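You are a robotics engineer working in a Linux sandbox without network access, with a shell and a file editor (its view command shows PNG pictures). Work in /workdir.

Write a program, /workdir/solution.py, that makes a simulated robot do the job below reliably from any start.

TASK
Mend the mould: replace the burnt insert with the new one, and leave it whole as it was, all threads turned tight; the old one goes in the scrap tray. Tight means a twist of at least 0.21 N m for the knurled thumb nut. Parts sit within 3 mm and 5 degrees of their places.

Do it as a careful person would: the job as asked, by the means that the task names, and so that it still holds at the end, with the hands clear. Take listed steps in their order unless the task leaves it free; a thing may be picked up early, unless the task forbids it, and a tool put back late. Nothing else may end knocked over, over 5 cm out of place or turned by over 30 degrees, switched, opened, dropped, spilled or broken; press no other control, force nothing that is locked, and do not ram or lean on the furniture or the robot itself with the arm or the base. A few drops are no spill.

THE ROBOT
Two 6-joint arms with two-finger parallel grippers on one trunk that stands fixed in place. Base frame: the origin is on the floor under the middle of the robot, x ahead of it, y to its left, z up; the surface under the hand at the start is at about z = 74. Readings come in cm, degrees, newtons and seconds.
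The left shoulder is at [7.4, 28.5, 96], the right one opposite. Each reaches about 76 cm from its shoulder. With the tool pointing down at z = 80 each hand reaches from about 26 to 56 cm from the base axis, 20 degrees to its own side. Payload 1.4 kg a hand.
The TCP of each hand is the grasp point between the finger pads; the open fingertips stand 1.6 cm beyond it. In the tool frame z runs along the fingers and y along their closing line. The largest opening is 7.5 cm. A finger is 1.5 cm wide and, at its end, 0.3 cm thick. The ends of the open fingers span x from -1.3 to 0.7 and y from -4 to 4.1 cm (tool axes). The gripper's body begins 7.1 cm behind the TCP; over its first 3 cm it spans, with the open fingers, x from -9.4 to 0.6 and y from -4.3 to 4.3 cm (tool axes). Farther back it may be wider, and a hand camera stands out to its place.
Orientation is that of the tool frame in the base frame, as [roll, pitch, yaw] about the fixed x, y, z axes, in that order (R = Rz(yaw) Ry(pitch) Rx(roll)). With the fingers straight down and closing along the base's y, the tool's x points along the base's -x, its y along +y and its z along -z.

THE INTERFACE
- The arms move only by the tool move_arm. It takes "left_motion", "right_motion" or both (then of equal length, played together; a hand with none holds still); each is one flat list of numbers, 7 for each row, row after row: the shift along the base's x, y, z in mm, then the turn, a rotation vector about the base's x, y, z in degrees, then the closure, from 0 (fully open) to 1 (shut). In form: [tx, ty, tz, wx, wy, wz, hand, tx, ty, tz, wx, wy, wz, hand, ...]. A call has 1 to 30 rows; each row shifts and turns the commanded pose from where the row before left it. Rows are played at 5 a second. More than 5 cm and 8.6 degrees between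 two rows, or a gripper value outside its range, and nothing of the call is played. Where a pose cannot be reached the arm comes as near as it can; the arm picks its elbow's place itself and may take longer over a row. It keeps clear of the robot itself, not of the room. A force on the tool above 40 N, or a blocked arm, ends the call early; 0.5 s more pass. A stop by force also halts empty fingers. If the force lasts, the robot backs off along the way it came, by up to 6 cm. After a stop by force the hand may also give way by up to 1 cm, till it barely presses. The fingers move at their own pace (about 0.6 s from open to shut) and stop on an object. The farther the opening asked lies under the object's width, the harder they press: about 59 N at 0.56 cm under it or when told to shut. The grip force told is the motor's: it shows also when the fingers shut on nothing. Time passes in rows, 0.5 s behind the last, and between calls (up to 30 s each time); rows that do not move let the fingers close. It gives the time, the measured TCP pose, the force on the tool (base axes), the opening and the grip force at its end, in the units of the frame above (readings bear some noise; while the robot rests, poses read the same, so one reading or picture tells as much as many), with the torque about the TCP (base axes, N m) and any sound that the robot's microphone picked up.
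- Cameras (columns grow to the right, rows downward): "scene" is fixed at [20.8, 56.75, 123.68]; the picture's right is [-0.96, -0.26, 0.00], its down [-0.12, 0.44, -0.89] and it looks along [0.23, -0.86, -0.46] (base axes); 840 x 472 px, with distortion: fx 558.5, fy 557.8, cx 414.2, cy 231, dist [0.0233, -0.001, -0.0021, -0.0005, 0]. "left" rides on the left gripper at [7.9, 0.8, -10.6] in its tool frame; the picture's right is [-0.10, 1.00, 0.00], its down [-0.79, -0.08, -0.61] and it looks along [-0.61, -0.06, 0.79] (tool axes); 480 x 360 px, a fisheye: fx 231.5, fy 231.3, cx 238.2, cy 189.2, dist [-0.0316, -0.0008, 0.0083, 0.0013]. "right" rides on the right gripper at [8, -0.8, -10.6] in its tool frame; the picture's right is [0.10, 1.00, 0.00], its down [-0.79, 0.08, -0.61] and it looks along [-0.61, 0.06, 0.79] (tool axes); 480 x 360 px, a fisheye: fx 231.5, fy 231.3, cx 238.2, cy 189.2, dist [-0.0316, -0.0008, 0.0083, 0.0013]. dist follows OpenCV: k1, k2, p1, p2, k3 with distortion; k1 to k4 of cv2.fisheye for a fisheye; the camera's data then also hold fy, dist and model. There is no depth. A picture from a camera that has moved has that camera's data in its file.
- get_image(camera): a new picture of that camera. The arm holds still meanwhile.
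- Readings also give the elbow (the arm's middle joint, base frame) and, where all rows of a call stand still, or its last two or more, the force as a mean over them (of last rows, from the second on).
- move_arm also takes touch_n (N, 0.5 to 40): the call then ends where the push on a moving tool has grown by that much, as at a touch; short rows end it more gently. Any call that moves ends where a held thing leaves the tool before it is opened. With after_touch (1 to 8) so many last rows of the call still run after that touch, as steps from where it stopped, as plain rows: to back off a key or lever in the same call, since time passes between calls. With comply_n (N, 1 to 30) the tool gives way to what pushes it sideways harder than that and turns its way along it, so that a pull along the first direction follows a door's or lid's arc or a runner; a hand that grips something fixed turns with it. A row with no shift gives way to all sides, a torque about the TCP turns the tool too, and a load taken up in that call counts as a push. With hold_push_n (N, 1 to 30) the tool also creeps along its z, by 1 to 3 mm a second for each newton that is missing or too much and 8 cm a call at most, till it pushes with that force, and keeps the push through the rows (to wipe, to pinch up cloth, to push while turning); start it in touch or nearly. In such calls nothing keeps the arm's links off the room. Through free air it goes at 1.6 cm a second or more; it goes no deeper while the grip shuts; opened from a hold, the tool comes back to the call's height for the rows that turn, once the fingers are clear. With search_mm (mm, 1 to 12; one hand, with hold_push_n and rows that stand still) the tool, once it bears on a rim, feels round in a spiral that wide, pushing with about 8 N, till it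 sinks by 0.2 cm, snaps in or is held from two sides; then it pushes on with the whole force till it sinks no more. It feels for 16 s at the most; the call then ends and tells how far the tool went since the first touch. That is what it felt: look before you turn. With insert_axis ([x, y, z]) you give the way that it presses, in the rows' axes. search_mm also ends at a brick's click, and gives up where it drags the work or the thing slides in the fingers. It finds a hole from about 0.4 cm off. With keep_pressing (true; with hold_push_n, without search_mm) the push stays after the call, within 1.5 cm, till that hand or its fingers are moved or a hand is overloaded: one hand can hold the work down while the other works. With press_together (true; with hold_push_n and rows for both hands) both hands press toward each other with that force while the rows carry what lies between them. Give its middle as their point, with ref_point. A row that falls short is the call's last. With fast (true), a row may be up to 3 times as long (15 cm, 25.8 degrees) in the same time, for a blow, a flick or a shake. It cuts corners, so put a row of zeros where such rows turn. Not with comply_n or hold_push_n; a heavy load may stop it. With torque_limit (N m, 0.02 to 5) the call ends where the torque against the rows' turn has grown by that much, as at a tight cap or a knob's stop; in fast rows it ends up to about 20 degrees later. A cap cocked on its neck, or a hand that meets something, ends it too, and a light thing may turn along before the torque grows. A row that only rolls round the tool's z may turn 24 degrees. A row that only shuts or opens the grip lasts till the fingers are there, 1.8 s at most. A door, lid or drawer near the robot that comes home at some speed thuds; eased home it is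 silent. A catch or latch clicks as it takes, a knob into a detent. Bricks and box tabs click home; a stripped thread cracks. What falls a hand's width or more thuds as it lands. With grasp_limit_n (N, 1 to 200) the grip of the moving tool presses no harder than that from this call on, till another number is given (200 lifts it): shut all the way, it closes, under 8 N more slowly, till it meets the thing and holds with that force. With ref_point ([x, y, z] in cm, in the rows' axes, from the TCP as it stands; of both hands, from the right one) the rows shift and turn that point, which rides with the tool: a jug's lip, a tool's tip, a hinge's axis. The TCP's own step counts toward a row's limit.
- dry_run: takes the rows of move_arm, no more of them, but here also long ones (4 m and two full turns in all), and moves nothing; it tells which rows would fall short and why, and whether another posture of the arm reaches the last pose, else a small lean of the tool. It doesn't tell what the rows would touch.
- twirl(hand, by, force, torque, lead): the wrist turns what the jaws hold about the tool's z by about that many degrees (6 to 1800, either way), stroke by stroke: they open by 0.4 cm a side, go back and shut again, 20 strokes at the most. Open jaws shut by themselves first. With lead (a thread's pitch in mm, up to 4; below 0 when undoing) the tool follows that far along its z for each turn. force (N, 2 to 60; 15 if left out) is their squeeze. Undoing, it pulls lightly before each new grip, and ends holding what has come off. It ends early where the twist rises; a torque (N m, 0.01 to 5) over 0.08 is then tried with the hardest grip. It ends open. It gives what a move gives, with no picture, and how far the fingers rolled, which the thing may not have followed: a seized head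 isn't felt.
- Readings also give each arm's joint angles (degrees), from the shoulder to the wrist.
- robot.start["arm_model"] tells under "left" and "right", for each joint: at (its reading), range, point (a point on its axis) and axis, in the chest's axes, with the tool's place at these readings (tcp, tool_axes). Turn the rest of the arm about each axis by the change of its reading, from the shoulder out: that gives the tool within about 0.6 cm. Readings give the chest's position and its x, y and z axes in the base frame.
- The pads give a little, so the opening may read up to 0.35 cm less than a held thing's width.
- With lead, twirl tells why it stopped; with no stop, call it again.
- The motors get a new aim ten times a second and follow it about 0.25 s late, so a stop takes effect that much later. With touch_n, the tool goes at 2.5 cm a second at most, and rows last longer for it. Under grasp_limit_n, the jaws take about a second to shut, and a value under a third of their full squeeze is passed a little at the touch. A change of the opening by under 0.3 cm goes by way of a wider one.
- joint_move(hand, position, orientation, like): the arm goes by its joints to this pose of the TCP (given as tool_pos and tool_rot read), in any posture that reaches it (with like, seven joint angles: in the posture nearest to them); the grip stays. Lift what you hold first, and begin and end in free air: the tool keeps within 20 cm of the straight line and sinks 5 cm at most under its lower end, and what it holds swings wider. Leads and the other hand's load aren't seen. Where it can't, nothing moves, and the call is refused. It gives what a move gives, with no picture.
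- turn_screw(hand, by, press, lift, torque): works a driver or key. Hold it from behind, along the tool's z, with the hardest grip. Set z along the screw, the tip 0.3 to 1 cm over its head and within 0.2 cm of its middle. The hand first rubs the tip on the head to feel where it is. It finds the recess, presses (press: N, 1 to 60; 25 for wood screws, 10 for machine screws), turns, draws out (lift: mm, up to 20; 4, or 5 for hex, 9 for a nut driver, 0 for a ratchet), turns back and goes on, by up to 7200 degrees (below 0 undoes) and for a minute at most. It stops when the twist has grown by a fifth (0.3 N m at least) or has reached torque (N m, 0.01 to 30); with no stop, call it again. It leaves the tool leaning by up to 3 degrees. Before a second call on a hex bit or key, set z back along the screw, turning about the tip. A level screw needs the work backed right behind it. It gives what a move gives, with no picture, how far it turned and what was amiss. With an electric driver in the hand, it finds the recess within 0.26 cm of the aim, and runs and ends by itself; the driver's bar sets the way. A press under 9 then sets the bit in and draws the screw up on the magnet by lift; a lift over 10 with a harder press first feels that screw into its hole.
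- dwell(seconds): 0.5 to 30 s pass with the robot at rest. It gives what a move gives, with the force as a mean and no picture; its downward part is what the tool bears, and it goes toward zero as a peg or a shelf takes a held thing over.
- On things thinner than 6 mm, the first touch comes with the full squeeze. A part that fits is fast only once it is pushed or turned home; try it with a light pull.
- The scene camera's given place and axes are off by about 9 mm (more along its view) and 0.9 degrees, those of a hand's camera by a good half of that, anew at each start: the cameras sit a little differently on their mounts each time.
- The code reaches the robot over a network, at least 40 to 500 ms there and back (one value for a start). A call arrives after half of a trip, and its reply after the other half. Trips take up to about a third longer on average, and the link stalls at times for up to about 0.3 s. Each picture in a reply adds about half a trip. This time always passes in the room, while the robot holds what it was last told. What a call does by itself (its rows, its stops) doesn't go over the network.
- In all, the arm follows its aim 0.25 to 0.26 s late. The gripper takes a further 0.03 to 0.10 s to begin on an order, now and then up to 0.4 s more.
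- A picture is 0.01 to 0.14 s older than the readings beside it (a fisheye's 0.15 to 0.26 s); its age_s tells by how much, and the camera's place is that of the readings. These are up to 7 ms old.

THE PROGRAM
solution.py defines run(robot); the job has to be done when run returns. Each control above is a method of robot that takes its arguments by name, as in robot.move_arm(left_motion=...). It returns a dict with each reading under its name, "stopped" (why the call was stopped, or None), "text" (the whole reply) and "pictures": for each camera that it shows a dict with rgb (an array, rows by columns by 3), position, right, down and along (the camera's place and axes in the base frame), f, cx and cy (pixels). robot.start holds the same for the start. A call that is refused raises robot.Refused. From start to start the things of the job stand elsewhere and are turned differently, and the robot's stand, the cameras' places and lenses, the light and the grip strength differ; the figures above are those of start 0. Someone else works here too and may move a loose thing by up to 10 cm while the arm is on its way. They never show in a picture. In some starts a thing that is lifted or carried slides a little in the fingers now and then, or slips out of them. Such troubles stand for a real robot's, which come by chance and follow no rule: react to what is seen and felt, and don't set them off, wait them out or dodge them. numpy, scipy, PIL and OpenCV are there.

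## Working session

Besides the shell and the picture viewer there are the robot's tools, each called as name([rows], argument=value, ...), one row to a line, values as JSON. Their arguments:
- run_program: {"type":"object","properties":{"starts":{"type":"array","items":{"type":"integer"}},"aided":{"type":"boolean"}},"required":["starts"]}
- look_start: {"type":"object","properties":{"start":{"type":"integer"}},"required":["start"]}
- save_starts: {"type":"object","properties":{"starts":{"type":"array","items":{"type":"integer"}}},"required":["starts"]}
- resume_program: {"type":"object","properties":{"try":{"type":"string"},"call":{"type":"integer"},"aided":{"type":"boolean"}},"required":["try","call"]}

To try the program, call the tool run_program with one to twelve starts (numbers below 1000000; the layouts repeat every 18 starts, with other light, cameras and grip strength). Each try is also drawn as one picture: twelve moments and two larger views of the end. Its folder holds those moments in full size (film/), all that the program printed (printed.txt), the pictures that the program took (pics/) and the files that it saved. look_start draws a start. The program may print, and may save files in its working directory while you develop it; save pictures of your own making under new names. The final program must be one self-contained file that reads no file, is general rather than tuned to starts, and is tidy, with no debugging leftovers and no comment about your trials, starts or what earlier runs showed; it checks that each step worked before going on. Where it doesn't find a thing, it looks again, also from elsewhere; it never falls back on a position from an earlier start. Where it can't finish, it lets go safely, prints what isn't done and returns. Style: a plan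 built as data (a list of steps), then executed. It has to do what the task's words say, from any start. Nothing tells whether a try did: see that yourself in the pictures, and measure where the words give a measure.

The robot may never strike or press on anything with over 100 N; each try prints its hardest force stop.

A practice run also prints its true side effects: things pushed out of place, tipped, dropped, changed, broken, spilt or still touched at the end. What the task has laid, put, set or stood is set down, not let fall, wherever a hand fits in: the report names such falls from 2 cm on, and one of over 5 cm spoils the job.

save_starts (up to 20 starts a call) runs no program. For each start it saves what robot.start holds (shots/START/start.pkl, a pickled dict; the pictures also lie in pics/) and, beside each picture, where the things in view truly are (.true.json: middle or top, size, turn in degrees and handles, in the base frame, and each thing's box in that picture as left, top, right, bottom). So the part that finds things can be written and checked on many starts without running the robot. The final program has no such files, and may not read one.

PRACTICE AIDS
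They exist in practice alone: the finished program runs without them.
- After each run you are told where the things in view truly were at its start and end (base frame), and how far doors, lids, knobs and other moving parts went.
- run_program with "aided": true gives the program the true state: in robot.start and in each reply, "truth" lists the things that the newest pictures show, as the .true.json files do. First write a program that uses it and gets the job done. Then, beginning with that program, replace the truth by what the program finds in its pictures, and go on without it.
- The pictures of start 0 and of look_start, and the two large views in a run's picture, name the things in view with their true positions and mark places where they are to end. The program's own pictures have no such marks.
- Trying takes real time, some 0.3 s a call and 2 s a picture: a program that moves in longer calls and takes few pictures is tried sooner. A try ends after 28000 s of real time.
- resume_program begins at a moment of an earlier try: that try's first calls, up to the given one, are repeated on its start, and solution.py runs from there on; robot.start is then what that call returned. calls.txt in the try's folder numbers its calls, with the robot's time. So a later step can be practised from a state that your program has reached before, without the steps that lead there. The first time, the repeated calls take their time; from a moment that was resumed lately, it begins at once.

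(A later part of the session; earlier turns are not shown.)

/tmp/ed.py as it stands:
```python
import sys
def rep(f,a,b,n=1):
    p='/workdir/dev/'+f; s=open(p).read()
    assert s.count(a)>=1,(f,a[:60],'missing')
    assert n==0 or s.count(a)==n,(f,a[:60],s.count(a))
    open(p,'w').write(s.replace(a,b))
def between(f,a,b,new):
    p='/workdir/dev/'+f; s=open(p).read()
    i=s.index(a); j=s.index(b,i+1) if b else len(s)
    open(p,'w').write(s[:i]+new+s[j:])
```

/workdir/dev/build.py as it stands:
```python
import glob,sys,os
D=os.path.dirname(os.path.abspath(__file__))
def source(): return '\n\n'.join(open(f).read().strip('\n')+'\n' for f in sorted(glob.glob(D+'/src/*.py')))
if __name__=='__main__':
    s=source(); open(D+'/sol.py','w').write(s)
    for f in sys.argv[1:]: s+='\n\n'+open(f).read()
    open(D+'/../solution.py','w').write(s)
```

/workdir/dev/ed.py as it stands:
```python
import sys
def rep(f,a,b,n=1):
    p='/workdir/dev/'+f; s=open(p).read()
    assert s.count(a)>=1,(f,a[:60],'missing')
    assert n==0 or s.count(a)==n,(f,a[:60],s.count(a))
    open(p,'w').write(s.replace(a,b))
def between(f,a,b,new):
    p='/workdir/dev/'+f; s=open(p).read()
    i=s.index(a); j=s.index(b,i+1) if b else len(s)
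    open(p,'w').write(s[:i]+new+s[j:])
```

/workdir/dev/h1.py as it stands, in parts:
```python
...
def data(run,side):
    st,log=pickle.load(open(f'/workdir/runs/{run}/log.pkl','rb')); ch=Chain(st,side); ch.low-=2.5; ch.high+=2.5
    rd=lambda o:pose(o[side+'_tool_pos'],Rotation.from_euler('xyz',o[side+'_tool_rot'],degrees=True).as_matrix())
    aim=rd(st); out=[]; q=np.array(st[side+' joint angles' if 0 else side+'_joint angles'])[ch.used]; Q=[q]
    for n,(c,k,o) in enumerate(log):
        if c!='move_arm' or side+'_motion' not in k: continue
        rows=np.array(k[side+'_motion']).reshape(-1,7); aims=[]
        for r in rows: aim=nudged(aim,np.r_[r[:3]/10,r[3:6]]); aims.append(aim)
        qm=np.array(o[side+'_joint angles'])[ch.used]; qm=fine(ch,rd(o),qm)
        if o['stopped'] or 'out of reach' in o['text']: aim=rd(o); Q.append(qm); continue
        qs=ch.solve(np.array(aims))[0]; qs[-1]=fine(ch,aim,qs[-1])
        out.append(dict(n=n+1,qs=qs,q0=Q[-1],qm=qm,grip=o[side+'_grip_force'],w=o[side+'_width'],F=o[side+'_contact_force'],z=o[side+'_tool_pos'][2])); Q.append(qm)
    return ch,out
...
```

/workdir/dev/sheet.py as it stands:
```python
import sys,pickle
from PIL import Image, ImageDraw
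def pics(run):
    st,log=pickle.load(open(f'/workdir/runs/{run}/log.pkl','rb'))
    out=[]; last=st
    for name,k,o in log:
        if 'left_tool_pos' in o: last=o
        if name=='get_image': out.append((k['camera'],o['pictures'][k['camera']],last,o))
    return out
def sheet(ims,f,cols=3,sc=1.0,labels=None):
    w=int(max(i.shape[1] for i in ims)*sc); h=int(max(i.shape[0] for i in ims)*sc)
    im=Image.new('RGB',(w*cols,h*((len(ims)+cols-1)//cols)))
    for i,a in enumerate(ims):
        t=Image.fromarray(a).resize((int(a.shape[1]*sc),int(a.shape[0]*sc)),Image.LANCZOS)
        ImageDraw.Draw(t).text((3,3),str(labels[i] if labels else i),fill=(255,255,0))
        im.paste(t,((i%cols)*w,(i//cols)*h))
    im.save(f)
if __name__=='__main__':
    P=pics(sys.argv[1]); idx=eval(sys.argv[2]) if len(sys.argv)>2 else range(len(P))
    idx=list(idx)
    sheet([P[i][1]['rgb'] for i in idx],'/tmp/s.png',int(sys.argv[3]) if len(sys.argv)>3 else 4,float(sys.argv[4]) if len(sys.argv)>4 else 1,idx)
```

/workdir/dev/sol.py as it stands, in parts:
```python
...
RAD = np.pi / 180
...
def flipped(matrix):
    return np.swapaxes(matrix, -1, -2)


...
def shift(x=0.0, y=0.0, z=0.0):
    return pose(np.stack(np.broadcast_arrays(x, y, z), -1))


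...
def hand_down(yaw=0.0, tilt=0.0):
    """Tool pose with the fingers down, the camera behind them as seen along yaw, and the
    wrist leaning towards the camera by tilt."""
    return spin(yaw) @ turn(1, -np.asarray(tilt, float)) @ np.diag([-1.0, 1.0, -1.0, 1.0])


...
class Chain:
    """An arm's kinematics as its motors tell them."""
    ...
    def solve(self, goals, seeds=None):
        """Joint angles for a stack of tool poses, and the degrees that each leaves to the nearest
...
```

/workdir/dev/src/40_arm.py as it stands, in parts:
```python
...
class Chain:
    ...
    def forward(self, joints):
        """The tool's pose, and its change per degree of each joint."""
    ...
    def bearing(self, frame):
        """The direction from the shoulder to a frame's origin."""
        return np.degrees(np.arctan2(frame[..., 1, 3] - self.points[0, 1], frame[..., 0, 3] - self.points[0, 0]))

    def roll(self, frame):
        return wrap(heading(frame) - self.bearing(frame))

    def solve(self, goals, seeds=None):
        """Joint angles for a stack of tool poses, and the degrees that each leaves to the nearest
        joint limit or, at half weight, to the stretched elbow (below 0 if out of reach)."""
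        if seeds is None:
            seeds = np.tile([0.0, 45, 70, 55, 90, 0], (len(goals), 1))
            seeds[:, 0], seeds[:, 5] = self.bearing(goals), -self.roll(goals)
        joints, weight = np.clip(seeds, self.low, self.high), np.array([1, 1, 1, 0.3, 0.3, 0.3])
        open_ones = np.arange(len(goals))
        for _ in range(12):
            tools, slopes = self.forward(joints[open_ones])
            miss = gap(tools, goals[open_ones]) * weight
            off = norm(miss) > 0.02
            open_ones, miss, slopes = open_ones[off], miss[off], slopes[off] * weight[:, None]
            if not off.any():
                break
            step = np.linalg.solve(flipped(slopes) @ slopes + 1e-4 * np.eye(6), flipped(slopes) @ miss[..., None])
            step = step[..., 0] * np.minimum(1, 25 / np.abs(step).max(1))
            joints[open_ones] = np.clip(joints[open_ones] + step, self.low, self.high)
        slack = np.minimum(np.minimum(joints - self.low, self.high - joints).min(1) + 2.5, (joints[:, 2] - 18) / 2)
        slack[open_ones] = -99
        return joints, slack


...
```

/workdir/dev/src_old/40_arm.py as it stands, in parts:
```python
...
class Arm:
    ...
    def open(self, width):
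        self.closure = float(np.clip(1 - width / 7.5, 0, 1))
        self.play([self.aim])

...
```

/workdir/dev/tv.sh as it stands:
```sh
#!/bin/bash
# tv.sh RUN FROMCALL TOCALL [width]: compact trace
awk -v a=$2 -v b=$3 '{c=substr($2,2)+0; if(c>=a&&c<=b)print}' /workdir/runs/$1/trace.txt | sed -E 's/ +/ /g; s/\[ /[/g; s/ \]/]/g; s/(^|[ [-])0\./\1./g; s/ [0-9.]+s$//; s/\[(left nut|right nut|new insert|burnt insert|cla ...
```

```bash
cd /workdir/dev; cat > /tmp/a.py <<'E'
import pickle,sys,numpy as np
np.set_printoptions(precision=1,suppress=True,linewidth=200)
st,log=pickle.load(open(f'/workdir/runs/010_start7/log.pkl','rb'))
print(st['arm_model']['left']['range'],st['arm_model']['left']['at'])
for i in (208,210,211,212):
    c,k,o=log[i]
    print(i+1,c,o['left_tool_pos'],o['left_tool_rot'],o['left_joint angles'],o.get("left joints allow a turn about the tool's z of"))
    if i in(210,211): print(np.array(k['left_motion']).reshape(-1,7)[:26])
E
python3 /tmp/a.py; ./tv.sh 010_start3 320 402 200 | grep -v "^c[0-9]* look"
```

```text
[[-148.0, 173.0], [-88.0, 118.0], [0.0, 0.0], [2.0, 175.0], [-88.0, 88.0], [2.0, 178.0], [-118.0, 118.0]] [39.43, 8.09, 0.0, 85.69, 87.31, 89.76, 39.19]
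209 move_arm [43.43, -1.03, 82.0] [177.1, 10.0, -178.4] [39.3, 58.5, 0.0, 52.7, 63.0, 98.8, 40.7] [160.0, -70.0]
211 move_arm [37.64, 27.25, 85.07] [179.6, 14.5, -68.2] [4.7, 18.2, 0.0, 112.6, 56.1, 102.7, 117.3] [240.0, 0.0]
[[-1.3  1.2 11.7  0.6  0.5 -0.   0.7]
 [-1.3  1.2 11.7  0.6  0.5 -0.   0.7]
 [-2.2 15.4 -0.   0.1 -0.1  5.   0.7]
 [-2.2 15.4 -0.2  0.1 -0.1  5.   0.7]
 [-2.2 15.4 -0.2  0.1 -0.1  5.   0.7]
 [-2.2 15.4 -0.2  0.1 -0.1  5.   0.7]
 [-2.2 15.3 -0.2  0.1 -0.1  5.   0.7]
 [-2.2 15.3 -0.2  0.1 -0.1  5.   0.7]
 [-2.2 15.3 -0.1  0.1 -0.1  5.   0.7]
 [-2.2 15.2 -0.1  0.2 -0.1  5.   0.7]
 [-2.2 15.2 -0.1  0.2 -0.1  5.   0.7]
 [-2.2 15.2 -0.   0.2 -0.1  5.   0.7]
 [-2.2 15.2 -0.   0.2 -0.1  5.   0.7]
 [-2.2 15.2 -0.   0.2 -0.1  5.   0.7]
 [-2.2 15.1 -0.   0.2 -0.1  5.   0.7]
 [-2.1 15.1 -0.   0.2 -0.1  5.   0.7]
 [-2.1 15.1 -0.   0.2 -0.1  5.   0.7]
 [-2.1 15.1  0.   0.2 -0.1  5.   0.7]
 [-2.1 15.1  0.   0.2 -0.1  5.   0.7]
 [-2.1 15.   0.   0.2 -0.1  5.   0.7]
 [-5.   3.7  1.1  0.7 -1.8  7.6  0.7]
 [-5.   3.7  1.1  0.7 -1.8  7.6  0.7]
 [-5.   3.7  1.1  0.7 -1.8  7.6  0.7]
 [-5.   3.7  1.1  0.7 -1.8  7.6  0.7]
 [-5.   3.7  1.1  0.7 -1.8  7.6  0.7]
 [-5.   3.7  1.1  0.7 -1.8  7.6  0.7]]
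212 move_arm [37.67, 27.38, 85.09] [179.9, 14.4, -68.0] [4.5, 18.0, 0.0, 112.8, 55.9, 102.8, 117.3] [240.0, 0.0]
[[ -5.    3.5   1.5   0.9  -1.9   7.7   0.7]
 [ -5.    3.5   1.5   0.9  -1.9   7.7   0.7]
 [ -5.    3.5   1.5   0.9  -1.9   7.7   0.7]
 [ -5.    3.5   1.5   0.9  -1.9   7.7   0.7]
 [ -5.    3.5   1.5   0.9  -1.9   7.7   0.7]
 [ -5.    3.5   1.5   0.9  -1.9   7.7   0.7]
 [ -5.    3.5   1.5   0.9  -1.9   7.7   0.7]
 [ -5.    3.5   1.5   0.9  -1.9   7.7   0.7]
 [ -5.    3.5   1.5   0.9  -1.9   7.7   0.7]
 [ -5.    3.5   1.5   0.9  -1.9   7.7   0.7]
 [ -5.    3.5   1.5   0.9  -1.9   7.7   0.7]
 [ -5.    3.5   1.5   0.9  -1.9   7.7   0.7]
 [ -5.    3.5   1.5   0.9  -1.9   7.7   0.7]
 [ -5.    3.5   1.5   0.9  -1.9   7.7   0.7]
 [ -5.    3.5   1.5   0.9  -1.9   7.7   0.7]
 [-11.2   5.6  -2.6   0.1  -0.4   0.7   0.7]
 [-11.2   5.6  -2.6   0.1  -0.4   0.7   0.7]
 [-11.5   5.2  -2.9   0.   -0.3   0.9   0.7]
 [-11.5   5.2  -2.9   0.   -0.3   0.9   0.7]
 [-11.8   4.6  -3.3  -0.1  -0.2   1.1   0.7]
 [-11.8   4.6  -3.3  -0.1  -0.2   1.1   0.7]
 [  4.2  -2.2  -1.2  -0.6   1.7  -7.4   0.7]
 [  4.2  -2.2  -1.2  -0.6   1.7  -7.4   0.7]
 [  4.2  -2.2  -1.2  -0.6   1.7  -7.4   0.7]
 [  4.2  -2.2  -1.2  -0.6   1.7  -7.4   0.7]
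 [  4.2  -2.2  -1.2  -0.6   1.7  -7.4   0.7]]
213 move_arm [37.67, 27.47, 85.09] [-180.0, 14.4, -67.4] [4.4, 17.9, 0.0, 112.9, 55.9, 102.8, 117.8] [240.0, 0.0]
c323 seat left nut
c327 settle -> miss [.05 -. .03 .07 -.18 .1] lead [.13 -.15 .31 .07 -.38 .49]
c329 settle -> miss [.05 .02 .07 . -.03 -.15] lead [.16 -.13 .36 .08 -.41 .37]
c332 lower -> (0.3, 6, 4) .26 off [.37 .06 .26 .25 -.83 -.19] F [1.1 .1 1.1]
c333 lower -> (0.45, 20, 7) .20 off [.3 .16 .2 .45 -1.08 .17] F [-1.7 -1.2 .2]
c334 lower -> (0.7, 28, 8) .24 off [.37 .1 .24 .44 -.83 .22] F [-3.1 -.6 2.1]
c338 settle -> miss [-.03 -.08 -.2 -.03 .24 -.05] lead [.08 -.26 .13 -.22 -.25 .24]
c341 lower -> (0.3, 6, 4) -.02 off [.02 -.08 -.02 .04 -.16 -.32] F [-.5 -.2 2.4]
c343 clasp -> w 2.77 59.4N [T [52.5, -4.2, 80.9] yaw -13.0 tilt 0 est-true [. . -.02] lean .0]
c344 !! ['stopped in row 4 (right hand): the torque grew by the amount asked; the commanded pose is now the measured one']
c344 play -> lag [. . . . . .] yaw 82 z 81.63 F [-3.6 -2.5 -1.7] T .13 w 2.77
c345 play -> lag [-.1 -.23 .1 .12 .29 -.64] yaw 42 z 81.54 F [.6 -.4 -2.3] T -.06 w 2.77
c346 play -> lag [-.01 -.25 .02 -.3 .05 .03] yaw 94 z 81.78 F [1.2 .3 -.8] T -.02 w 3.95
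c347 measure_rise -> [-.01 .01 .75 .04 -.18 .] left nut:0.89/54 [T [52.5, -4.2, 80.9] yaw -64.0 tilt 0 est-true [. . -.02] lean .0]
c348 clasp -> w 2.78 59.4N [T [52.5, -4.2, 80.9] yaw -64.0 tilt 0 est-true [. . -.02] lean .0]
c349 play -> lag [-.17 .03 -.36 .37 -.31 .49] yaw -32 z 81.75 F [-4.1 -4.2 .1] T .12 w 2.77
c350 play -> lag [-.18 -.37 -.07 -.72 .53 -.04] yaw 94 z 81.86 F [-1.8 -.6 -.7] T .02 w 3.85
c351 measure_rise -> [-.01 .03 .72 -.11 -.27 .] left nut:0.91/52 [T [52.5, -4.2, 80.8] yaw 169.0 tilt 0 est-true [. . .08] lean .0]
c352 clasp -> w 2.72 59.5N [T [52.5, -4.2, 80.8] yaw 169.0 tilt 0 est-true [. . .04] lean .0]
c353 play -> lag [-.28 .05 -.63 .47 -.5 .39] yaw -32 z 81.98 F [1.4 .3 -.1] T .08 w 2.72
c354 play -> lag [-.26 -.31 -.32 -.67 .63 -.09] yaw 94 z 81.99 F [5.1 1.7 .2] T -.00 w 3.92
c355 clasp -> w 2.74 58.9N [T [52.5, -4.2, 80.8] yaw 45.0 tilt 0 est-true [. . .04] lean .0]
c356 play -> lag [-.16 .01 -.53 .35 -.54 .54] yaw -32 z 81.84 F [-3.8 -3.8 .9] T -.03 w 2.73
c357 play -> lag [-.03 -.18 .04 -.45 .03 .26] yaw 93 z 81.58 F [-3.4 -.9 .2] T .02 w 3.93
c358 clasp -> w 2.8 59.5N [T [52.5, -4.2, 80.7] yaw -82.0 tilt 0 est-true [. . .14] lean .0]
c359 play -> lag [-.19 -. -.37 .4 -.8 .34] yaw -32 z 81.63 F [-5. -3.6 .2] T .09 w 2.8
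c360 play -> lag [-.02 -.19 .21 -.64 -.06 .02] yaw 94 z 81.37 F [.9 .8 -.5] T -.01 w 3.88
c361 measure_rise -> [-.01 .02 .68 .44 -.04 .] left nut:0.88/51 [T [52.5, -4.2, 80.7] yaw 153.0 tilt 0 est-true [. . .14] lean .0]
c362 clasp -> w 2.82 49.7N [T [52.5, -4.2, 80.7] yaw 153.0 tilt 0 est-true [. . .11] lean .0]
c363 !! ['stopped in row 12 (right hand): the torque grew by the amount asked; the commanded pose is now the measured one']
c363 play -> lag [. . . . . .] yaw 3 z 81.33 F [1.6 1.5 1.1] T .13 w 2.82
c364 play -> lag [-.1 -.01 .24 -.18 .11 -.79] yaw -31 z 81.47 F [-1.1 -.7 .9] T -.10 w 2.82
c365 play -> lag [.18 -.11 .44 .27 -.16 -.28] yaw 94 z 81.19 F [-3.9 -.9 -.6] T -.03 w 3.88
c366 measure_rise -> [-. .04 .64 .39 .09 .] left nut:0.91/53 [T [52.5, -4.2, 80.7] yaw 27.0 tilt 0 est-true [. . .11] lean .0]
c367 clasp -> w 2.79 59.9N [T [52.5, -4.2, 80.7] yaw 27.0 tilt 0 est-true [. . .06] lean .0]
c368 play -> lag [-.05 -.02 .13 .25 .19 -1.21] yaw -30 z 81.14 F [-3.4 -3.8 .4] T -.10 w 2.76
c369 play -> lag [.16 -.1 .44 .43 -.22 -.5] yaw 94 z 81.08 F [. . -.8] T -.03 w 3.89
c370 clasp -> w 2.76 59.1N [T [52.5, -4.2, 80.6] yaw -97.0 tilt 0 est-true [. . .16] lean .0]
c371 play -> lag [. -.03 .2 .21 .11 -1.01] yaw -30 z 81.03 F [-2.5 -2.3 .4] T -.19 w 2.73
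c372 play -> lag [.11 -.26 .2 .01 .2 -.47] yaw 94 z 81.27 F [-3. -1.8 .8] T -.01 w 3.95
c373 measure_rise -> [-.01 .02 .59 .54 .23 -.] left nut:0.93/54 [T [52.5, -4.2, 80.6] yaw 138.0 tilt 0 est-true [. . .16] lean .0]
c374 clasp -> w 2.75 59.1N [T [52.5, -4.2, 80.6] yaw 138.0 tilt 0 est-true [. . .12] lean .0]
c375 play -> lag [-.13 .1 -.08 .38 .23 -.96] yaw -30 z 81.30 F [-3.7 -2.7 -.5] T -.15 w 2.75
c376 play -> lag [.17 -.1 .38 .09 .03 -.57] yaw 94 z 81.06 F [-.3 .4 .4] T -.02 w 3.96
c377 clasp -> w 2.75 59.0N [T [52.5, -4.2, 80.5] yaw 14.0 tilt 0 est-true [. . .22] lean .0]
c378 play -> lag [-.08 . .38 .23 .32 -1.46] yaw -30 z 81.10 F [-2.8 -3.4 .] T -.20 w 2.77
c379 play -> lag [.22 .01 .36 .39 -.05 -.32] yaw 94 z 81.04 F [-.7 .5 .6] T .00 w 3.84
c380 clasp -> w 2.78 58.7N [T [52.5, -4.2, 80.5] yaw -109.0 tilt 0 est-true [. . .22] lean .0]
c381 play -> lag [-.13 .19 .53 .33 .49 -1.15] yaw -30 z 80.91 F [-2.4 -2.3 -.2] T -.24 w 2.75
c382 play -> lag [.27 .05 .55 .51 -.4 -.6] yaw 94 z 80.80 F [.3 .3 -.7] T .00 w 3.87
c383 measure_rise -> [.06 . .48 .9 .86 -.] left nut:0.93/50 [T [52.5, -4.2, 80.4] yaw 126.0 tilt 0 est-true [. . .32] lean .0]
c384 clasp -> w 2.79 49.9N [T [52.5, -4.2, 80.4] yaw 126.0 tilt 0 est-true [. . .2] lean .0]
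c385 play -> lag [-.05 . .63 -.25 .02 -.9] yaw -30 z 80.78 F [1.3 1.7 .2] T -.18 w 2.79
c386 play -> lag [.23 -.06 .51 .3 -.14 -.26] yaw 94 z 80.81 F [-.9 -.2 -1.2] T .01 w 3.91
c387 clasp -> w 2.83 48.3N [T [52.5, -4.2, 80.4] yaw 2.0 tilt 0 est-true [. . .2] lean .0]
c388 play -> lag [-.11 .01 .61 .08 .4 -.75] yaw -31 z 80.75 F [-1.7 -2.6 -.7] T -.14 w 2.8
c389 play -> lag [.19 -.03 .35 .19 .12 -.42] yaw 94 z 80.93 F [4.1 2. .2] T .00 w 3.89
c390 clasp -> w 2.78 58.9N [T [52.5, -4.2, 80.4] yaw -124.0 tilt 0 est-true [. . .2] lean .0]
c391 play -> lag [.02 -.05 .43 -.1 -.07 -1.4] yaw -30 z 80.89 F [-1.2 -1.6 .3] T -.22 w 2.76
c392 play -> lag [.18 .07 .51 .3 -.14 -.26] yaw 94 z 80.73 F [-1. .1 .1] T .00 w 3.88
c393 measure_rise -> [.05 -.01 .32 .97 .49 .] left nut:0.92/49 [T [52.5, -4.2, 80.3] yaw 111.0 tilt 0 est-true [. . .3] lean .0]
c394 clasp -> w 2.7 58.9N [T [52.5, -4.2, 80.3] yaw 110.0 tilt 0 est-true [. . .14] lean .0]
c395 !! ['stopped in row 12 (right hand): the torque grew by the amount asked; the commanded pose is now the measured one']
c395 play -> lag [. . . . . .] yaw 7 z 80.57 F [.7 .8 -.2] T .11 w 2.7
c396 play -> lag [.04 -.06 .63 -.02 -.12 -1.66] yaw -30 z 80.72 F [-2.7 -3.4 -2.1] T -.27 w 2.7
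c397 play -> lag [.19 -.08 .54 .2 -.24 -.51] yaw 94 z 80.64 F [-3.4 -1.1 -.3] T -.02 w 3.96
c398 measure_rise -> [-.01 .01 .27 .55 .05 -.] left nut:0.91/48 [T [52.5, -4.2, 80.3] yaw -14.0 tilt 0 est-true [. . .14] lean .0]
c399 clasp -> w 2.76 59.2N [T [52.5, -4.2, 80.3] yaw -14.0 tilt 0 est-true [. . .1] lean .0]
c400 play -> lag [-.08 -.04 .48 .11 -.07 -1.3] yaw -30 z 80.72 F [-4.2 -3.5 -.5] T -.06 w 2.76
c401 play -> lag [.22 .06 .55 .05 -.26 -.37] yaw 94 z 80.60 F [-.1 -.3 .1] T .02 w 3.97
c402 TROUBLE the fingers did not close on the left nut
c402 recover 
```

```bash
cd /workdir/dev; cat > /tmp/a.py <<'E'
import pickle,sys,numpy as np
st,log=pickle.load(open(f'/workdir/runs/010_start3/log.pkl','rb'))
for i in (398,401,440):
    c,k,o=log[i]
    print(i+1,c,o['right_tool_pos'],o['right_tool_rot'],o['right_width'],o['right_grip_force'],o['right_contact_force'],k['right_motion'][-1])
E
python3 /tmp/a.py; ./tv.sh 010_start3 402 445 200 | grep -v "settle"; cat > sh.py <<'E'
import sys,glob,numpy as np
from PIL import Image
from sheet import sheet
run=sys.argv[1]; idx=eval(sys.argv[2])
ims=[np.array(Image.open(sorted(glob.glob(f'/workdir/runs/{run}/pics/{i:03d}_*.png'))[0]).convert('RGB')) for i in idx]
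if len(sys.argv)>5: x0,y0,x1,y1=eval(sys.argv[5]); ims=[i[y0:y1,x0:x1] for i in ims]
sheet(ims,'/tmp/s.png',int(sys.argv[3]) if len(sys.argv)>3 else 3,float(sys.argv[4]) if len(sys.argv)>4 else 1,list(idx))
E
ls ../runs/010_start3/pics | grep png | tail -42 | tr '\n' ' '
```

```text
399 move_arm [52.73, -4.83, 80.76] [177.9, 27.9, -87.3] 2.76 59.2 [-0.6, -0.4, 0.2] 0.7333333333333334
402 move_arm [52.65, -5.01, 80.7] [177.2, 28.1, -87.6] 3.26 60.2 [0.1, -0.6, 0.4] 0.7333333333333334
441 move_arm [52.56, -5.03, 80.58] [177.4, 28.3, -93.1] 3.26 59.9 [0.2, 0.0, 0.5] 0.7333333333333334
c402 TROUBLE the fingers did not close on the left nut
c402 recover 
c403 swing_for -> right tilt 30 -31..89
c406 look r [52.1 -4.34 85.38] yaw -31 tilt 30 .87/401 [.05 -.07 .05 .13 .09 -.13]
c408 look r [51.82 -4.82 84.73] yaw 29 tilt 29 .73/188 [-.04 .01 .15 .23 .09 .]
c410 look r [52.47 -5.08 85.36] yaw 89 tilt 30 .77/191 [.07 -.19 .07 .48 -.16 .08]
c410 measure_rise -> [.05 -.02 .09 -.47 .03 .] left nut:0.97/59 [T [52.5, -4.2, 80.2] yaw -136.0 tilt 0 est-true [. . .2] lean .0]
c410 measure_rise -> [.06 .02 .11 .29 -.48 -.] left nut:0.97/59 left nut:0.97/59 [T [52.5, -4.2, 80.2] yaw -136.0 tilt 0 est-true [. . .2] lean .0]
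c410 measure_rise -> [.02 .04 .22 .56 -.49 .] left nut:0.97/59 left nut:0.97/59 left nut:0.95/58 [T [52.5, -4.2, 80.2] yaw -136.0 tilt 0 est-true [. . .2] lean .0]
c410 approach left nut
c413 look r [52.5 -5.02 84.53] yaw 89 tilt 29 .85/214 [-.06 .15 -.17 -.79 .06 -.03]
c417 look r [52.86 -5.01 85.04] yaw 89 tilt 30 .90/225 [.02 -.03 -. .05 .36 .08]
c421 look r [52.59 -5.06 84.59] yaw 88 tilt 30 .85/210 [-. .04 .01 . -.09 -.]
c422 approach -> miss [.09 -. .13 .15 -.2 .18]
c423 clasp -> w 2.75 58.9N [T [52.5, -4.2, 80.2] yaw -136.0 tilt 0 est-true [. . .04] lean .0]
c424 play -> lag [-.03 -.13 .01 -.22 .07 -.96] yaw -31 z 80.97 F [2. -.3 1.1] T -.18 w 2.75
c425 play -> lag [.14 -.06 .4 .26 -.38 -.23] yaw 88 z 80.60 F [-1.6 -.2 .2] T -.01 w 3.92
c426 look r [52.4 -5.12 80.8] yaw 88 tilt 29 .79/184 [-.05 .03 -.02 -.02 -.09 .03]
c426 measure_rise -> None left nut:0.00/0 [T [52.5, -4.2, 80.2] yaw 104.0 tilt 0 est-true [. . .04] lean .0]
c426 TROUBLE the left nut is not seen on its stud
c426 recover 
c427 swing_for -> right tilt 30 -31..89
c430 look r [52.24 -4.48 85.21] yaw -32 tilt 30 .92/422 [-.04 -.04 . .07 .1 -.09]
c432 look r [51.97 -4.82 84.59] yaw 28 tilt 29 .85/225 [-.04 .03 -.03 -.13 .09 -.04]
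c434 look r [52.45 -5.14 85.33] yaw 89 tilt 30 .85/212 [-. .02 .03 -.05 -. .02]
c434 measure_rise -> [.03 -.01 .06 -.35 -.48 .] left nut:0.92/56 [T [52.5, -4.2, 80.2] yaw 104.0 tilt 0 est-true [. . .04] lean .0]
c434 measure_rise -> [.05 .01 .06 -.02 -.64 .] left nut:0.92/56 left nut:0.95/57 [T [52.5, -4.2, 80.2] yaw 104.0 tilt 0 est-true [. . .04] lean .0]
c434 measure_rise -> [.01 .04 .07 -.1 -.05 -.] left nut:0.92/56 left nut:0.95/57 left nut:0.97/59 [T [52.5, -4.2, 80.2] yaw 104.0 tilt 0 est-true [. . .04] lean .0]
c434 approach left nut
c437 look r [52.63 -5.07 84.46] yaw 89 tilt 30 .88/223 [-.03 .01 -.12 -.15 .09 .03]
c439 look r [52.69 -5.18 84.52] yaw 89 tilt 30 .87/223 [.04 -.06 .03 -.01 -.17 -.08]
c440 approach -> miss [.23 -. .54 .49 -.33 -.1]
c441 TROUBLE the fingers did not close on the left nut
c441 recover 
c442 swing_for -> right tilt 30 -31..89
c445 look r [52.06 -4.38 85.27] yaw -31 tilt 30 .95/437 [.01 -.02 -.01 .05 .01 -.03]
388_right.png 391_right.png 396_right.png 401_right.png 411_right.png 416_right.png 424_right.png 434_right.png 445_right.png 450_right.png 459_right.png 461_right.png 463_right.png 466_right.png 470_right.png 474_right.png 480_right.png 484_right.png 486_right.png 488_right.png 491_right.png 493_right.png 499_right.png 501_right.png 503_right.png 506_right.png 509_right.png 514_right.png 518_right.png 520_right.png 522_right.png 525_right.png 527_right.png 530_right.png 537_right.png 541_right.png 543_right.png 545_right.png 548_right.png 552_right.png 558_right.png 562_right.png 
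```

```bash
cd /workdir/dev; cat > sh.py <<'E'
import sys,glob,pickle,numpy as np
from PIL import Image
from sheet import sheet
def picmap(run):
    st,log=pickle.load(open(f'/workdir/runs/{run}/log.pkl','rb'))
    fs=sorted((f for f in glob.glob(f'/workdir/runs/{run}/pics/*.png') if not f.split('/')[-1].startswith('000_')),key=lambda f:int(f.split('/')[-1].split('_')[0]))
    n0=st.get('n0',0); calls=[n0+i+1 for i,(c,k,o) in enumerate(log) if c=='get_image']
    return dict(zip(calls[::-1],fs[::-1]))
if __name__=='__main__':
    run=sys.argv[1]; idx=eval(sys.argv[2]); M=picmap(run)
    ims=[np.array(Image.open(M[i]).convert('RGB')) for i in idx]
    if len(sys.argv)>5: x0,y0,x1,y1=eval(sys.argv[5]); ims=[i[y0:y1,x0:x1] for i in ims]
    sheet(ims,'/tmp/s.png',int(sys.argv[3]) if len(sys.argv)>3 else 3,float(sys.argv[4]) if len(sys.argv)>4 else 1,list(idx))
E
python3 sh.py 010_start3 "[347,383,398,426]" 4 2 "(140,90,340,260)"; ./tv.sh 010_start15 215 330 200 | grep -v "^c[0-9]* look\|locate"
```

```text
c217 lower -> (0.1, 3) -.14 off [-.44 .16 -.14 .46 1.02 -.02] F [.6 -.4 3.4]
c219 STEP 5 fit the new insert
c219 route -> new insert right cost 4.0 direct True from [59.92 -17.55 77.88] yaw 43 tilt 20 to [42.95 -11.22 79.88] yaw 1 tilt 20
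c219 approach new insert
c225 settle -> miss [.05 .06 -.17 .1 .14 .14] lead [-.14 -.07 -.02 .03 .14 -.01]
c227 settle -> miss [-.07 -.07 .08 .14 .04 -.26] lead [-.19 -.13 .05 .14 .17 -.22]
c229 approach -> miss [.19 .06 .29 -.03 -.56 .19]
c230 clasp -> w 3.17 40.9N [T [60.9, -17.6, 76.0] yaw -48.0 tilt 0 est-true [.1 -.09 .06] lean .3]
c232 lift -> False [T [60.5, -17.8, 76.1] yaw -49.0 tilt 1 est-true [.5 .11 -.04] lean .3]
c232 TROUBLE the new insert does not come up
c232 recover 
c233 route -> new insert right cost 3.9 direct True from [59.94 -17.59 77.93] yaw 42 tilt 20 to [42.95 -11.22 79.88] yaw 1 tilt 20
c233 approach new insert
c237 settle -> miss [.02 .03 -.02 -.32 -.24 -.06] lead [-.17 -.1 .04 -.11 -.02 -.27]
c239 approach -> miss [.1 .02 .19 -.19 -.25 .03]
c240 clasp -> w 3.18 40.9N [T [60.5, -17.7, 76.0] yaw -48.0 tilt 0 est-true [.06 -.07 .05] lean .1]
c242 lift -> True [T [59.8, -17.9, 77.2] yaw -48.0 tilt 2 est-true [.07 .08 -.05] lean 2.1]
c242 seat new insert
c247 settle -> miss [.3 .15 .38 .38 -.76 -.18] lead [.91 .38 1.31 1.04 -2. -.27]
c251 settle -> miss [.03 -.02 .06 -.05 -.85 .22] lead [1.01 .45 1.58 1.27 -2. -.01]
c255 settle -> miss [-.02 -.03 .12 -.05 -.85 .05] lead [.96 .49 1.59 1.22 -2. .14]
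c259 settle -> miss [.05 -.03 -.04 -.08 -.65 -.04] lead [1. .46 1.5 1.09 -2. .01]
c266 lower -> (0.3, 6, 4) .21 off [.22 .01 .21 .16 .01 -.13] F [-.9 -1.2 -3.1]
c268 lower -> (0.45, 20, 7) .32 off [.17 -.06 .32 -.07 .24 -.03] F [-1.8 -1.3 -2.5]
c270 lower -> (0.7, 28, 8) .40 off [.11 -.05 .4 -.07 .32 .3] F [-.6 .3 .]
c274 settle -> miss [.08 .05 .04 .1 -.8 .21] lead [1.17 .48 1.56 1.31 -2. -.15]
c278 settle -> miss [-.06 . -.11 .06 -.82 -.09] lead [1.04 .47 1.46 1.24 -2. -.14]
c282 settle -> miss [-.09 -.04 -.12 -.14 -.55 -.01] lead [1. .43 1.48 1.13 -2. -.22]
c286 settle -> miss [.06 .08 .05 .26 -.91 -.12] lead [1.09 .53 1.58 1.33 -2. -.03]
c293 lower -> (0.3, 6, 4) .19 off [.16 .05 .19 .18 .22 -.27] F [-1. -1.1 -3.3]
c295 lower -> (0.45, 20, 7) .35 off [.24 -.06 .35 .06 -.06 -.08] F [.4 .5 -1.3]
c297 lower -> (0.7, 28, 8) .32 off [.26 -.02 .32 .01 .02 .19] F [-.9 -.2 .1]
c302 settle -> miss [-.04 .01 .07 -.02 -.74 .2] lead [.99 .49 1.54 1.04 -2. .12]
c306 settle -> miss [.01 .11 .05 .1 -.66 -.01] lead [.93 .51 1.48 1.13 -2. -.02]
c313 lower -> (0.3, 6, 4) .21 off [.18 .01 .21 .37 -.08 -.26] F [-.9 .2 -1.3]
c315 lower -> (0.45, 20, 7) .33 off [.21 .07 .33 .08 -.11 -.26] F [-.7 -1.4 .2]
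c317 lower -> (0.7, 28, 8) .39 off [.17 -.12 .39 -.15 .14 .06] F [-.6 -.8 -1.4]
c321 settle -> miss [-.09 -.12 .01 -.02 -.53 -.12] lead [.99 .49 1.52 1.36 -2. -.2]
c325 settle -> miss [-.21 -.08 -.14 -.24 -.46 .02] lead [.86 .49 1.47 .88 -2. .14]
c329 settle -> miss [-. -.01 .03 .16 -.7 -.06] lead [1. .48 1.55 1.28 -2. -.1]
```

View /tmp/s.png

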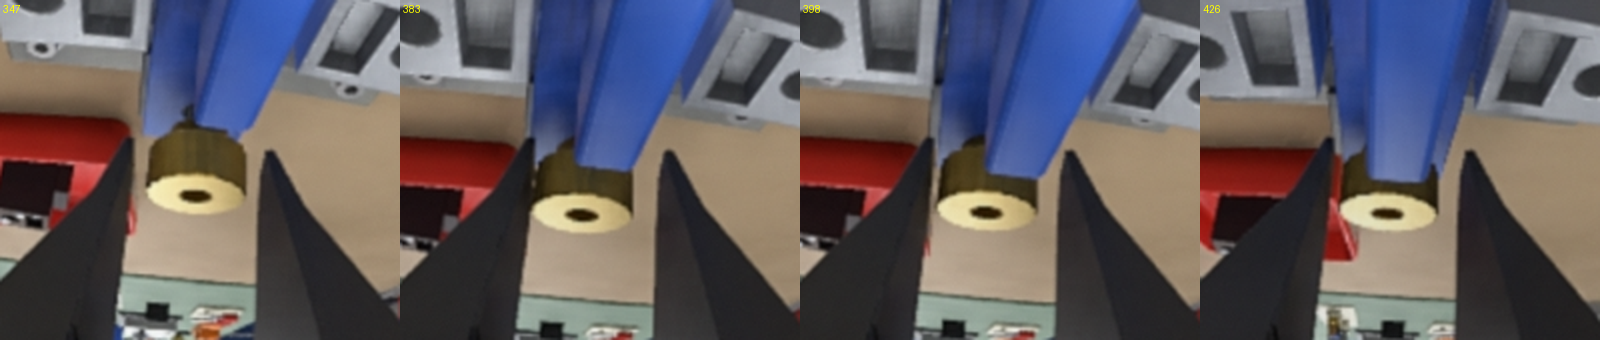

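```bash
cd /workdir/dev; cat > /tmp/e2.py <<'E'
from ed import *
rep('src/40_arm.py',"""            seeds[:, 0], seeds[:, 5] = self.bearing(goals), -self.roll(goals)
""","""            seeds[:, [0, 5]] = np.c_[self.bearing(goals), self.roll(goals)] * np.sign(self.axes[[0, 5], 2])
""")
rep('h1.py',"F=o[side+'_contact_force'],","F=o[side+'_contact_force'],T=o[side+'_wrist_torque'],")
E
PYTHONPATH=. python3 /tmp/e2.py; cat > h2.py <<'E'
from h1 import *
for run,side in (('010_start0','right'),('010_start3','right'),('010_start15','left'),('010_start15','right'),('010_start7','left'),('010_start7','right')):
    ch,D=data(run,side)
    e=np.array([d['qs'][-1]-d['qm'] for d in D]); J=ch.forward(np.array([d['qm'] for d in D]))[1]
    W=np.array([np.r_[d['F'],d['T']] for d in D]); Jm=J*np.array([.01/RAD]*3+[1]*3)[:,None]
    tau=-(flipped(Jm)@W[...,None])[...,0]
    de,dt=np.diff(e,axis=0),np.diff(tau,axis=0); ok=np.diff([d['n'] for d in D])<4; ok&=np.abs(de).max(1)<6
    de,dt=de[ok]*RAD,dt[ok]
    print(run,side,ok.sum(),'K',(de*dt).sum(0)/(de*de).sum(0),'K2',(dt*dt).sum(0)/(de*dt).sum(0),'r',np.array([np.corrcoef(de[:,j],dt[:,j])[0,1] for j in range(6)]))
E
python3 h2.py
```

```text
010_start0 right 370 K [-16.23  41.35  18.49   4.9    3.36   2.25] K2 [-623.23  161.05  315.75  487.72  211.01  326.67] r [-0.16  0.51  0.24  0.1   0.13  0.08]
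010_start3 right 349 K [38.37 30.31  8.96 -2.71 -3.01 12.77] K2 [ 803.54  228.42  328.93 -567.69 -242.71   27.65] r [ 0.22  0.36  0.17 -0.07 -0.11  0.68]
010_start15 left 77 K [33.61 65.05 19.33  0.89  2.89  0.65] K2 [ 505.51  234.62  315.56 3351.63  316.61  554.31] r [0.26 0.53 0.25 0.02 0.09 0.03]
010_start15 right 267 K [12.72 58.88 32.2  -2.67  3.14  0.43] K2 [1069.53  141.35  214.64 -534.37  404.2   581.22] r [ 0.11  0.65  0.39 -0.07  0.09  0.03]
010_start7 left 75 K [ 2.06 62.52 35.85  2.4  -4.3   7.5 ] K2 [5222.86  192.29  156.58  650.29 -300.48   49.02] r [ 0.02  0.57  0.48  0.06 -0.12  0.39]
010_start7 right 79 K [50.92 54.57 28.2   8.06  8.56  9.39] K2 [274.96 158.59 308.1  214.73 108.55  33.15] r [0.43 0.59 0.3  0.19 0.28 0.53]
```

```bash
cd /workdir/dev; cat > h4.py <<'E'
import build,pickle,sys; exec(build.source())
np.set_printoptions(precision=2,suppress=True,linewidth=200)
st=pickle.load(open('/workdir/shots/0/start.pkl','rb')); ch=Chain(st,'right')
for T,com,obs in ((shift(43.5,-17,82.5)@hand_down(0,8),(0.2,0,2.0),(0.45,0.14,0.85,0.5,-0.8,-0.1)),(shift(47.5,-17.1,84.5)@hand_down(90,8),(0.2,0,2.6),(0.55,0.07,1.17,0.1,-1.7,0)),(shift(43,-11.2,82.4)@hand_down(0,20),(0.2,0,2.0),(1.17,0.58,1.5,1.35,-2.8,0.1))):
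    q=ch.solve(T[None])[0][0]; J=ch.forward(q)[1]; F=np.array([0,0,4.]); W=np.r_[F,np.cross(T[:3,:3]@com/100,F)]
    tau=(J*np.array([.01/RAD]*3+[1]*3)[:,None]).T@W
    print('tau',tau,'dq obs',np.linalg.solve(J,obs),'K',tau/np.linalg.solve(J,obs)/RAD)
    for K in ([80,80,80,10,10,10],[80,80,80,20,10,10]): print('   ',J@(tau/K/RAD),obs)
E
python3 h4.py; cat > /tmp/a.py <<'E'
import pickle,sys,numpy as np
for run,calls in (('010_start0',(178,179,195,196,217,245,246,249,274,277,281)),('010_start15',(230,231,246,247,251))):
  st,log=pickle.load(open(f'/workdir/runs/{run}/log.pkl','rb'))
  for i in calls:
    c,k,o=log[i-1]; print(i,o['right_tool_pos'],o['right_contact_force'],o['right_wrist_torque'])
E
python3 /tmp/a.py
```

```text
tau [ 0.   -1.51 -0.88  0.04 -0.02  0.  ] dq obs [-0.11 -0.62 -1.1   0.81 -0.22  0.02] K [ -0.   138.9   46.04   2.5    6.26   0.05]
    [ 0.51  0.21  0.96  0.6  -1.39  0.02] (0.45, 0.14, 0.85, 0.5, -0.8, -0.1)
    [ 0.55  0.22  0.96  0.64 -1.49  0.02] (0.45, 0.14, 0.85, 0.5, -0.8, -0.1)
tau [ 0.   -1.66 -0.96  0.01  0.07  0.  ] dq obs [ 0.03 -1.12 -0.82  0.3   0.48  0.01] K [ 0.   85.04 67.08  2.18  8.38  0.07]
    [ 0.59  0.08  1.16  0.23 -1.84 -0.02] (0.55, 0.07, 1.17, 0.1, -1.7, 0)
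    [ 0.6   0.09  1.16  0.24 -1.87 -0.02] (0.55, 0.07, 1.17, 0.1, -1.7, 0)
tau [ 0.   -1.6  -1.05 -0.16  0.04  0.  ] dq obs [-0.   -1.36 -1.16 -0.61  0.08 -0.14] K [-0.   67.37 51.98 15.3  25.63 -0.01]
    [ 1.04  0.48  1.19  1.15 -2.59 -0.06] (1.17, 0.58, 1.5, 1.35, -2.8, 0.1)
    [ 0.86  0.39  1.16  0.93 -2.18 -0.06] (1.17, 0.58, 1.5, 1.35, -2.8, 0.1)
178 [47.53, -17.31, 81.99] [1.3, 0.5, -0.6] [-0.08, -0.04, -0.02]
179 [47.17, -17.51, 84.21] [2.2, 1.3, -4.2] [-0.02, 0.01, -0.01]
195 [43.25, -16.95, 79.88] [-3.5, -1.0, 0.4] [-0.01, -0.07, 0.03]
196 [42.92, -17.16, 82.43] [0.3, 1.1, -4.4] [0.0, 0.05, 0.0]
217 [39.54, -40.15, 79.76] [0.9, -0.4, -3.7] [-0.01, -0.02, 0.0]
245 [43.17, -17.06, 82.15] [0.0, -0.1, -3.5] [0.03, 0.0, 0.01]
246 [43.38, -17.0, 82.2] [-0.1, -0.2, -3.6] [0.01, 0.01, -0.01]
249 [43.48, -16.93, 82.64] [1.5, 0.4, -4.2] [-0.01, 0.04, 0.0]
274 [47.2, -17.31, 84.11] [-0.4, 0.1, -3.6] [0.0, 0.02, -0.01]
277 [47.53, -17.41, 84.27] [0.2, 0.0, -4.5] [0.0, -0.01, -0.02]
281 [47.63, -17.39, 84.58] [0.9, -0.4, -4.1] [-0.04, -0.01, 0.01]
230 [60.05, -18.14, 78.17] [-1.8, -0.1, 0.6] [-0.02, 0.0, 0.01]
231 [59.15, -18.43, 78.85] [-1.3, -0.3, -3.9] [-0.02, 0.0, -0.02]
246 [42.24, -11.16, 82.01] [0.0, 0.1, -3.0] [-0.03, 0.05, 0.01]
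247 [42.19, -11.29, 82.23] [-0.1, -0.7, -3.7] [-0.01, 0.03, 0.0]
251 [42.39, -11.19, 82.66] [0.7, 0.3, -3.8] [0.01, 0.01, 0.01]
```

```bash
cd /workdir/dev; cat > /tmp/a.py <<'E'
import pickle,sys,numpy as np
np.set_printoptions(precision=2,suppress=True,linewidth=200)
st,log=pickle.load(open(f'/workdir/runs/010_start3/log.pkl','rb'))
for i,(c,k,o) in enumerate(log):
    if i>340 and 'torque_limit' in k:
        p=np.array(o['right_tool_pos']); F=np.array(o['right_contact_force']); T=np.array(o['right_wrist_torque'])
        n=[t for t in o['truth'] if 'nut' in t['name'] and t['centre'][1]>-10][0]
        print(i+1,k['torque_limit'],bool(o['stopped']),'F',F,'T',T,n['centre'][2],n['yaw'],o['right_grip_force'])
E
python3 /tmp/a.py; ./tv.sh 010_start3 455 510 200 | grep "play\|clasp\|TROUB"
```

```text
344 0.2 True F [-3.6 -2.5 -1.7] T [ 0.15  0.15 -0.05] 80.9 -25.0 59.4
345 0.4 False F [ 0.6 -0.4 -2.3] T [ 0.12 -0.2   0.04] 80.9 -64.0 59.3
349 0.2 False F [-4.1 -4.2  0.1] T [0.33 0.01 0.02] 80.8 170.0 59.2
353 0.2 False F [ 1.4  0.3 -0.1] T [0.25 0.04 0.01] 80.8 44.0 59.5
356 0.2 False F [-3.8 -3.8  0.9] T [0.13 0.05 0.08] 80.7 -80.0 59.4
359 0.2 False F [-5.  -3.6  0.2] T [0.28 0.04 0.02] 80.7 153.0 60.2
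363 0.2 True F [1.6 1.5 1.1] T [ 0.17  0.1  -0.05] 80.7 62.0 48.8
364 0.4 False F [-1.1 -0.7  0.9] T [-0.14 -0.03  0.05] 80.7 28.0 48.7
368 0.2 False F [-3.4 -3.8  0.4] T [-0.13  0.01  0.05] 80.6 -98.0 59.2
371 0.2 False F [-2.5 -2.3  0.4] T [-0.27  0.09  0.06] 80.6 138.0 58.7
375 0.2 False F [-3.7 -2.7 -0.5] T [-0.24 -0.04  0.06] 80.5 14.0 59.0
378 0.2 False F [-2.8 -3.4  0. ] T [-0.34 -0.02  0.06] 80.5 -109.0 58.1
381 0.2 False F [-2.4 -2.3 -0.2] T [-0.33  0.08  0.09] 80.4 128.0 58.5
385 0.2 False F [1.3 1.7 0.2] T [-0.28  0.15  0.03] 80.4 2.0 49.4
388 0.2 False F [-1.7 -2.6 -0.7] T [-0.11  0.17  0.06] 80.4 -123.0 48.6
391 0.2 False F [-1.2 -1.6  0.3] T [-0.3   0.18  0.05] 80.3 111.0 58.2
395 0.2 True F [ 0.7  0.8 -0.2] T [ 0.2   0.03 -0.01] 80.3 22.0 59.1
396 0.4 False F [-2.7 -3.4 -2.1] T [-0.11  0.15  0.21] 80.3 -14.0 59.2
400 0.2 False F [-4.2 -3.5 -0.5] T [ 0.09 -0.24  0.18] 80.2 -136.0 59.3
424 0.2 False F [ 2.  -0.3  1.1] T [-0.29  0.38 -0.05] 80.2 104.0 59.3
457 0.2 False F [-3.  -2.5  0.1] T [-0.29 -0.07  0.09] 80.1 -15.0 59.5
478 0.2 True F [-1.8 -1.1 -0.3] T [ 0.14  0.22 -0.03] 80.1 -42.0 59.2
479 0.4 False F [-1.9 -2.3 -0.2] T [-0.02 -0.17  0.48] 80.1 -64.0 60.0
499 0.2 True F [-1.4 -0.8  0.2] T [-0.02  0.15 -0.15] 80.1 -64.0 48.2
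500 0.4 True F [-1.2 -1.3 -0.9] T [ 0.01  0.12 -0.05] 80.1 -64.0 47.7
504 0.2 False F [-3.3 -4.6 -0.1] T [0.23 0.03 0.72] 80.1 -65.0 58.6
c456 clasp -> w 2.74 59.6N [T [52.5, -4.2, 80.2] yaw 104.0 tilt 0 est-true [. . -.04] lean .0]
c457 play -> lag [-.06 .05 .22 -.03 .11 -1.2] yaw -31 z 80.76 F [-3. -2.5 .1] T -.18 w 2.74
c458 play -> lag [.16 . .18 .48 -.26 -.31] yaw 89 z 80.88 F [-1.8 -.6 .2] T -.00 w 3.95
c459 TROUBLE the left nut is not seen on its stud
c477 clasp -> w 2.77 59.1N [T [52.5, -4.2, 80.1] yaw -15.0 tilt 0 est-true [. . .02] lean .0]
c478 play -> lag [. . . . . .] yaw 62 z 80.57 F [-1.8 -1.1 -.3] T .16 w 2.77
c479 play -> lag [.11 -.1 .24 .28 -.28 -4.3] yaw 26 z 80.54 F [-1.9 -2.3 -.2] T -.46 w 2.79
c480 play -> lag [.18 -.04 .09 .42 -.1 -.43] yaw 89 z 80.93 F [-1.2 -.7 -.3] T -.01 w 3.91
c481 TROUBLE the left nut is not seen on its stud
c498 clasp -> w 2.79 48.2N [T [52.5, -4.2, 80.1] yaw -64.0 tilt 0 est-true [. . -.01] lean .0]
c499 play -> lag [. . . . . .] yaw 86 z 80.65 F [-1.4 -.8 .2] T .20 w 2.79
c500 play -> lag [. . . . . .] yaw 85 z 80.63 F [-1.2 -1.3 -.9] T .10 w 2.79
c501 play -> lag [-.09 -.05 -.15 .24 .05 -.26] yaw 89 z 81.20 F [-2.2 -1.3 -.2] T .01 w 3.9
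c503 clasp -> w 2.77 59.7N [T [52.5, -4.2, 80.1] yaw -64.0 tilt 0 est-true [. . .01] lean .0]
c504 play -> lag [-.14 .06 -.39 .39 -.61 -3.56] yaw -28 z 81.29 F [-3.3 -4.6 -.1] T -.53 w 2.8
c505 play -> lag [.04 .04 -.04 .48 -.05 -.38] yaw 89 z 81.07 F [.7 .5 -.5] T .02 w 3.88
c506 TROUBLE the left nut is not seen on its stud
```

```bash
cd /workdir/runs; for r in 009_start0 009_start3 009_start7 010_start0 010_start3 010_start7 010_start15; do echo $r $(stat -c '%y' $r/solution.py | cut -c12-19) $(stat -c '%w' $r/trace.txt | cut -c12-19) $(stat -c '%y' $r/trace.txt | cut -c12-19) $(tail -1 $r/calls.txt) $(ls $r/pics | grep -c png); done; tail -5 010_start0/printed.txt
```

```text
009_start0 19:57:14 19:57:16 20:10:29 278 503.1 s move_arm 99
009_start3 19:57:16 19:57:17 20:11:19 200 494.0 s move_arm 53
009_start7 19:57:15 19:57:16 20:09:27 201 466.0 s move_arm 55
010_start0 21:01:43 21:01:45 21:39:06 517 1045.5 s move_arm 135
010_start3 21:01:46 21:01:47 21:40:52 508 1178.5 s move_arm 125
010_start7 21:01:45 21:01:47 21:20:03 263 538.3 s move_arm 50
010_start15 21:01:46 21:01:47 21:40:25 472 1023.8 s move_arm 120
While getting clear: something is in the way under the left nut.
While getting clear: something is in the way under the left nut.
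Trying to screw the left nut tight: the left nut has been moved.
Trying to screw the left nut tight: the left nut does not go into its place.
FAILED at screw the left nut tight
```

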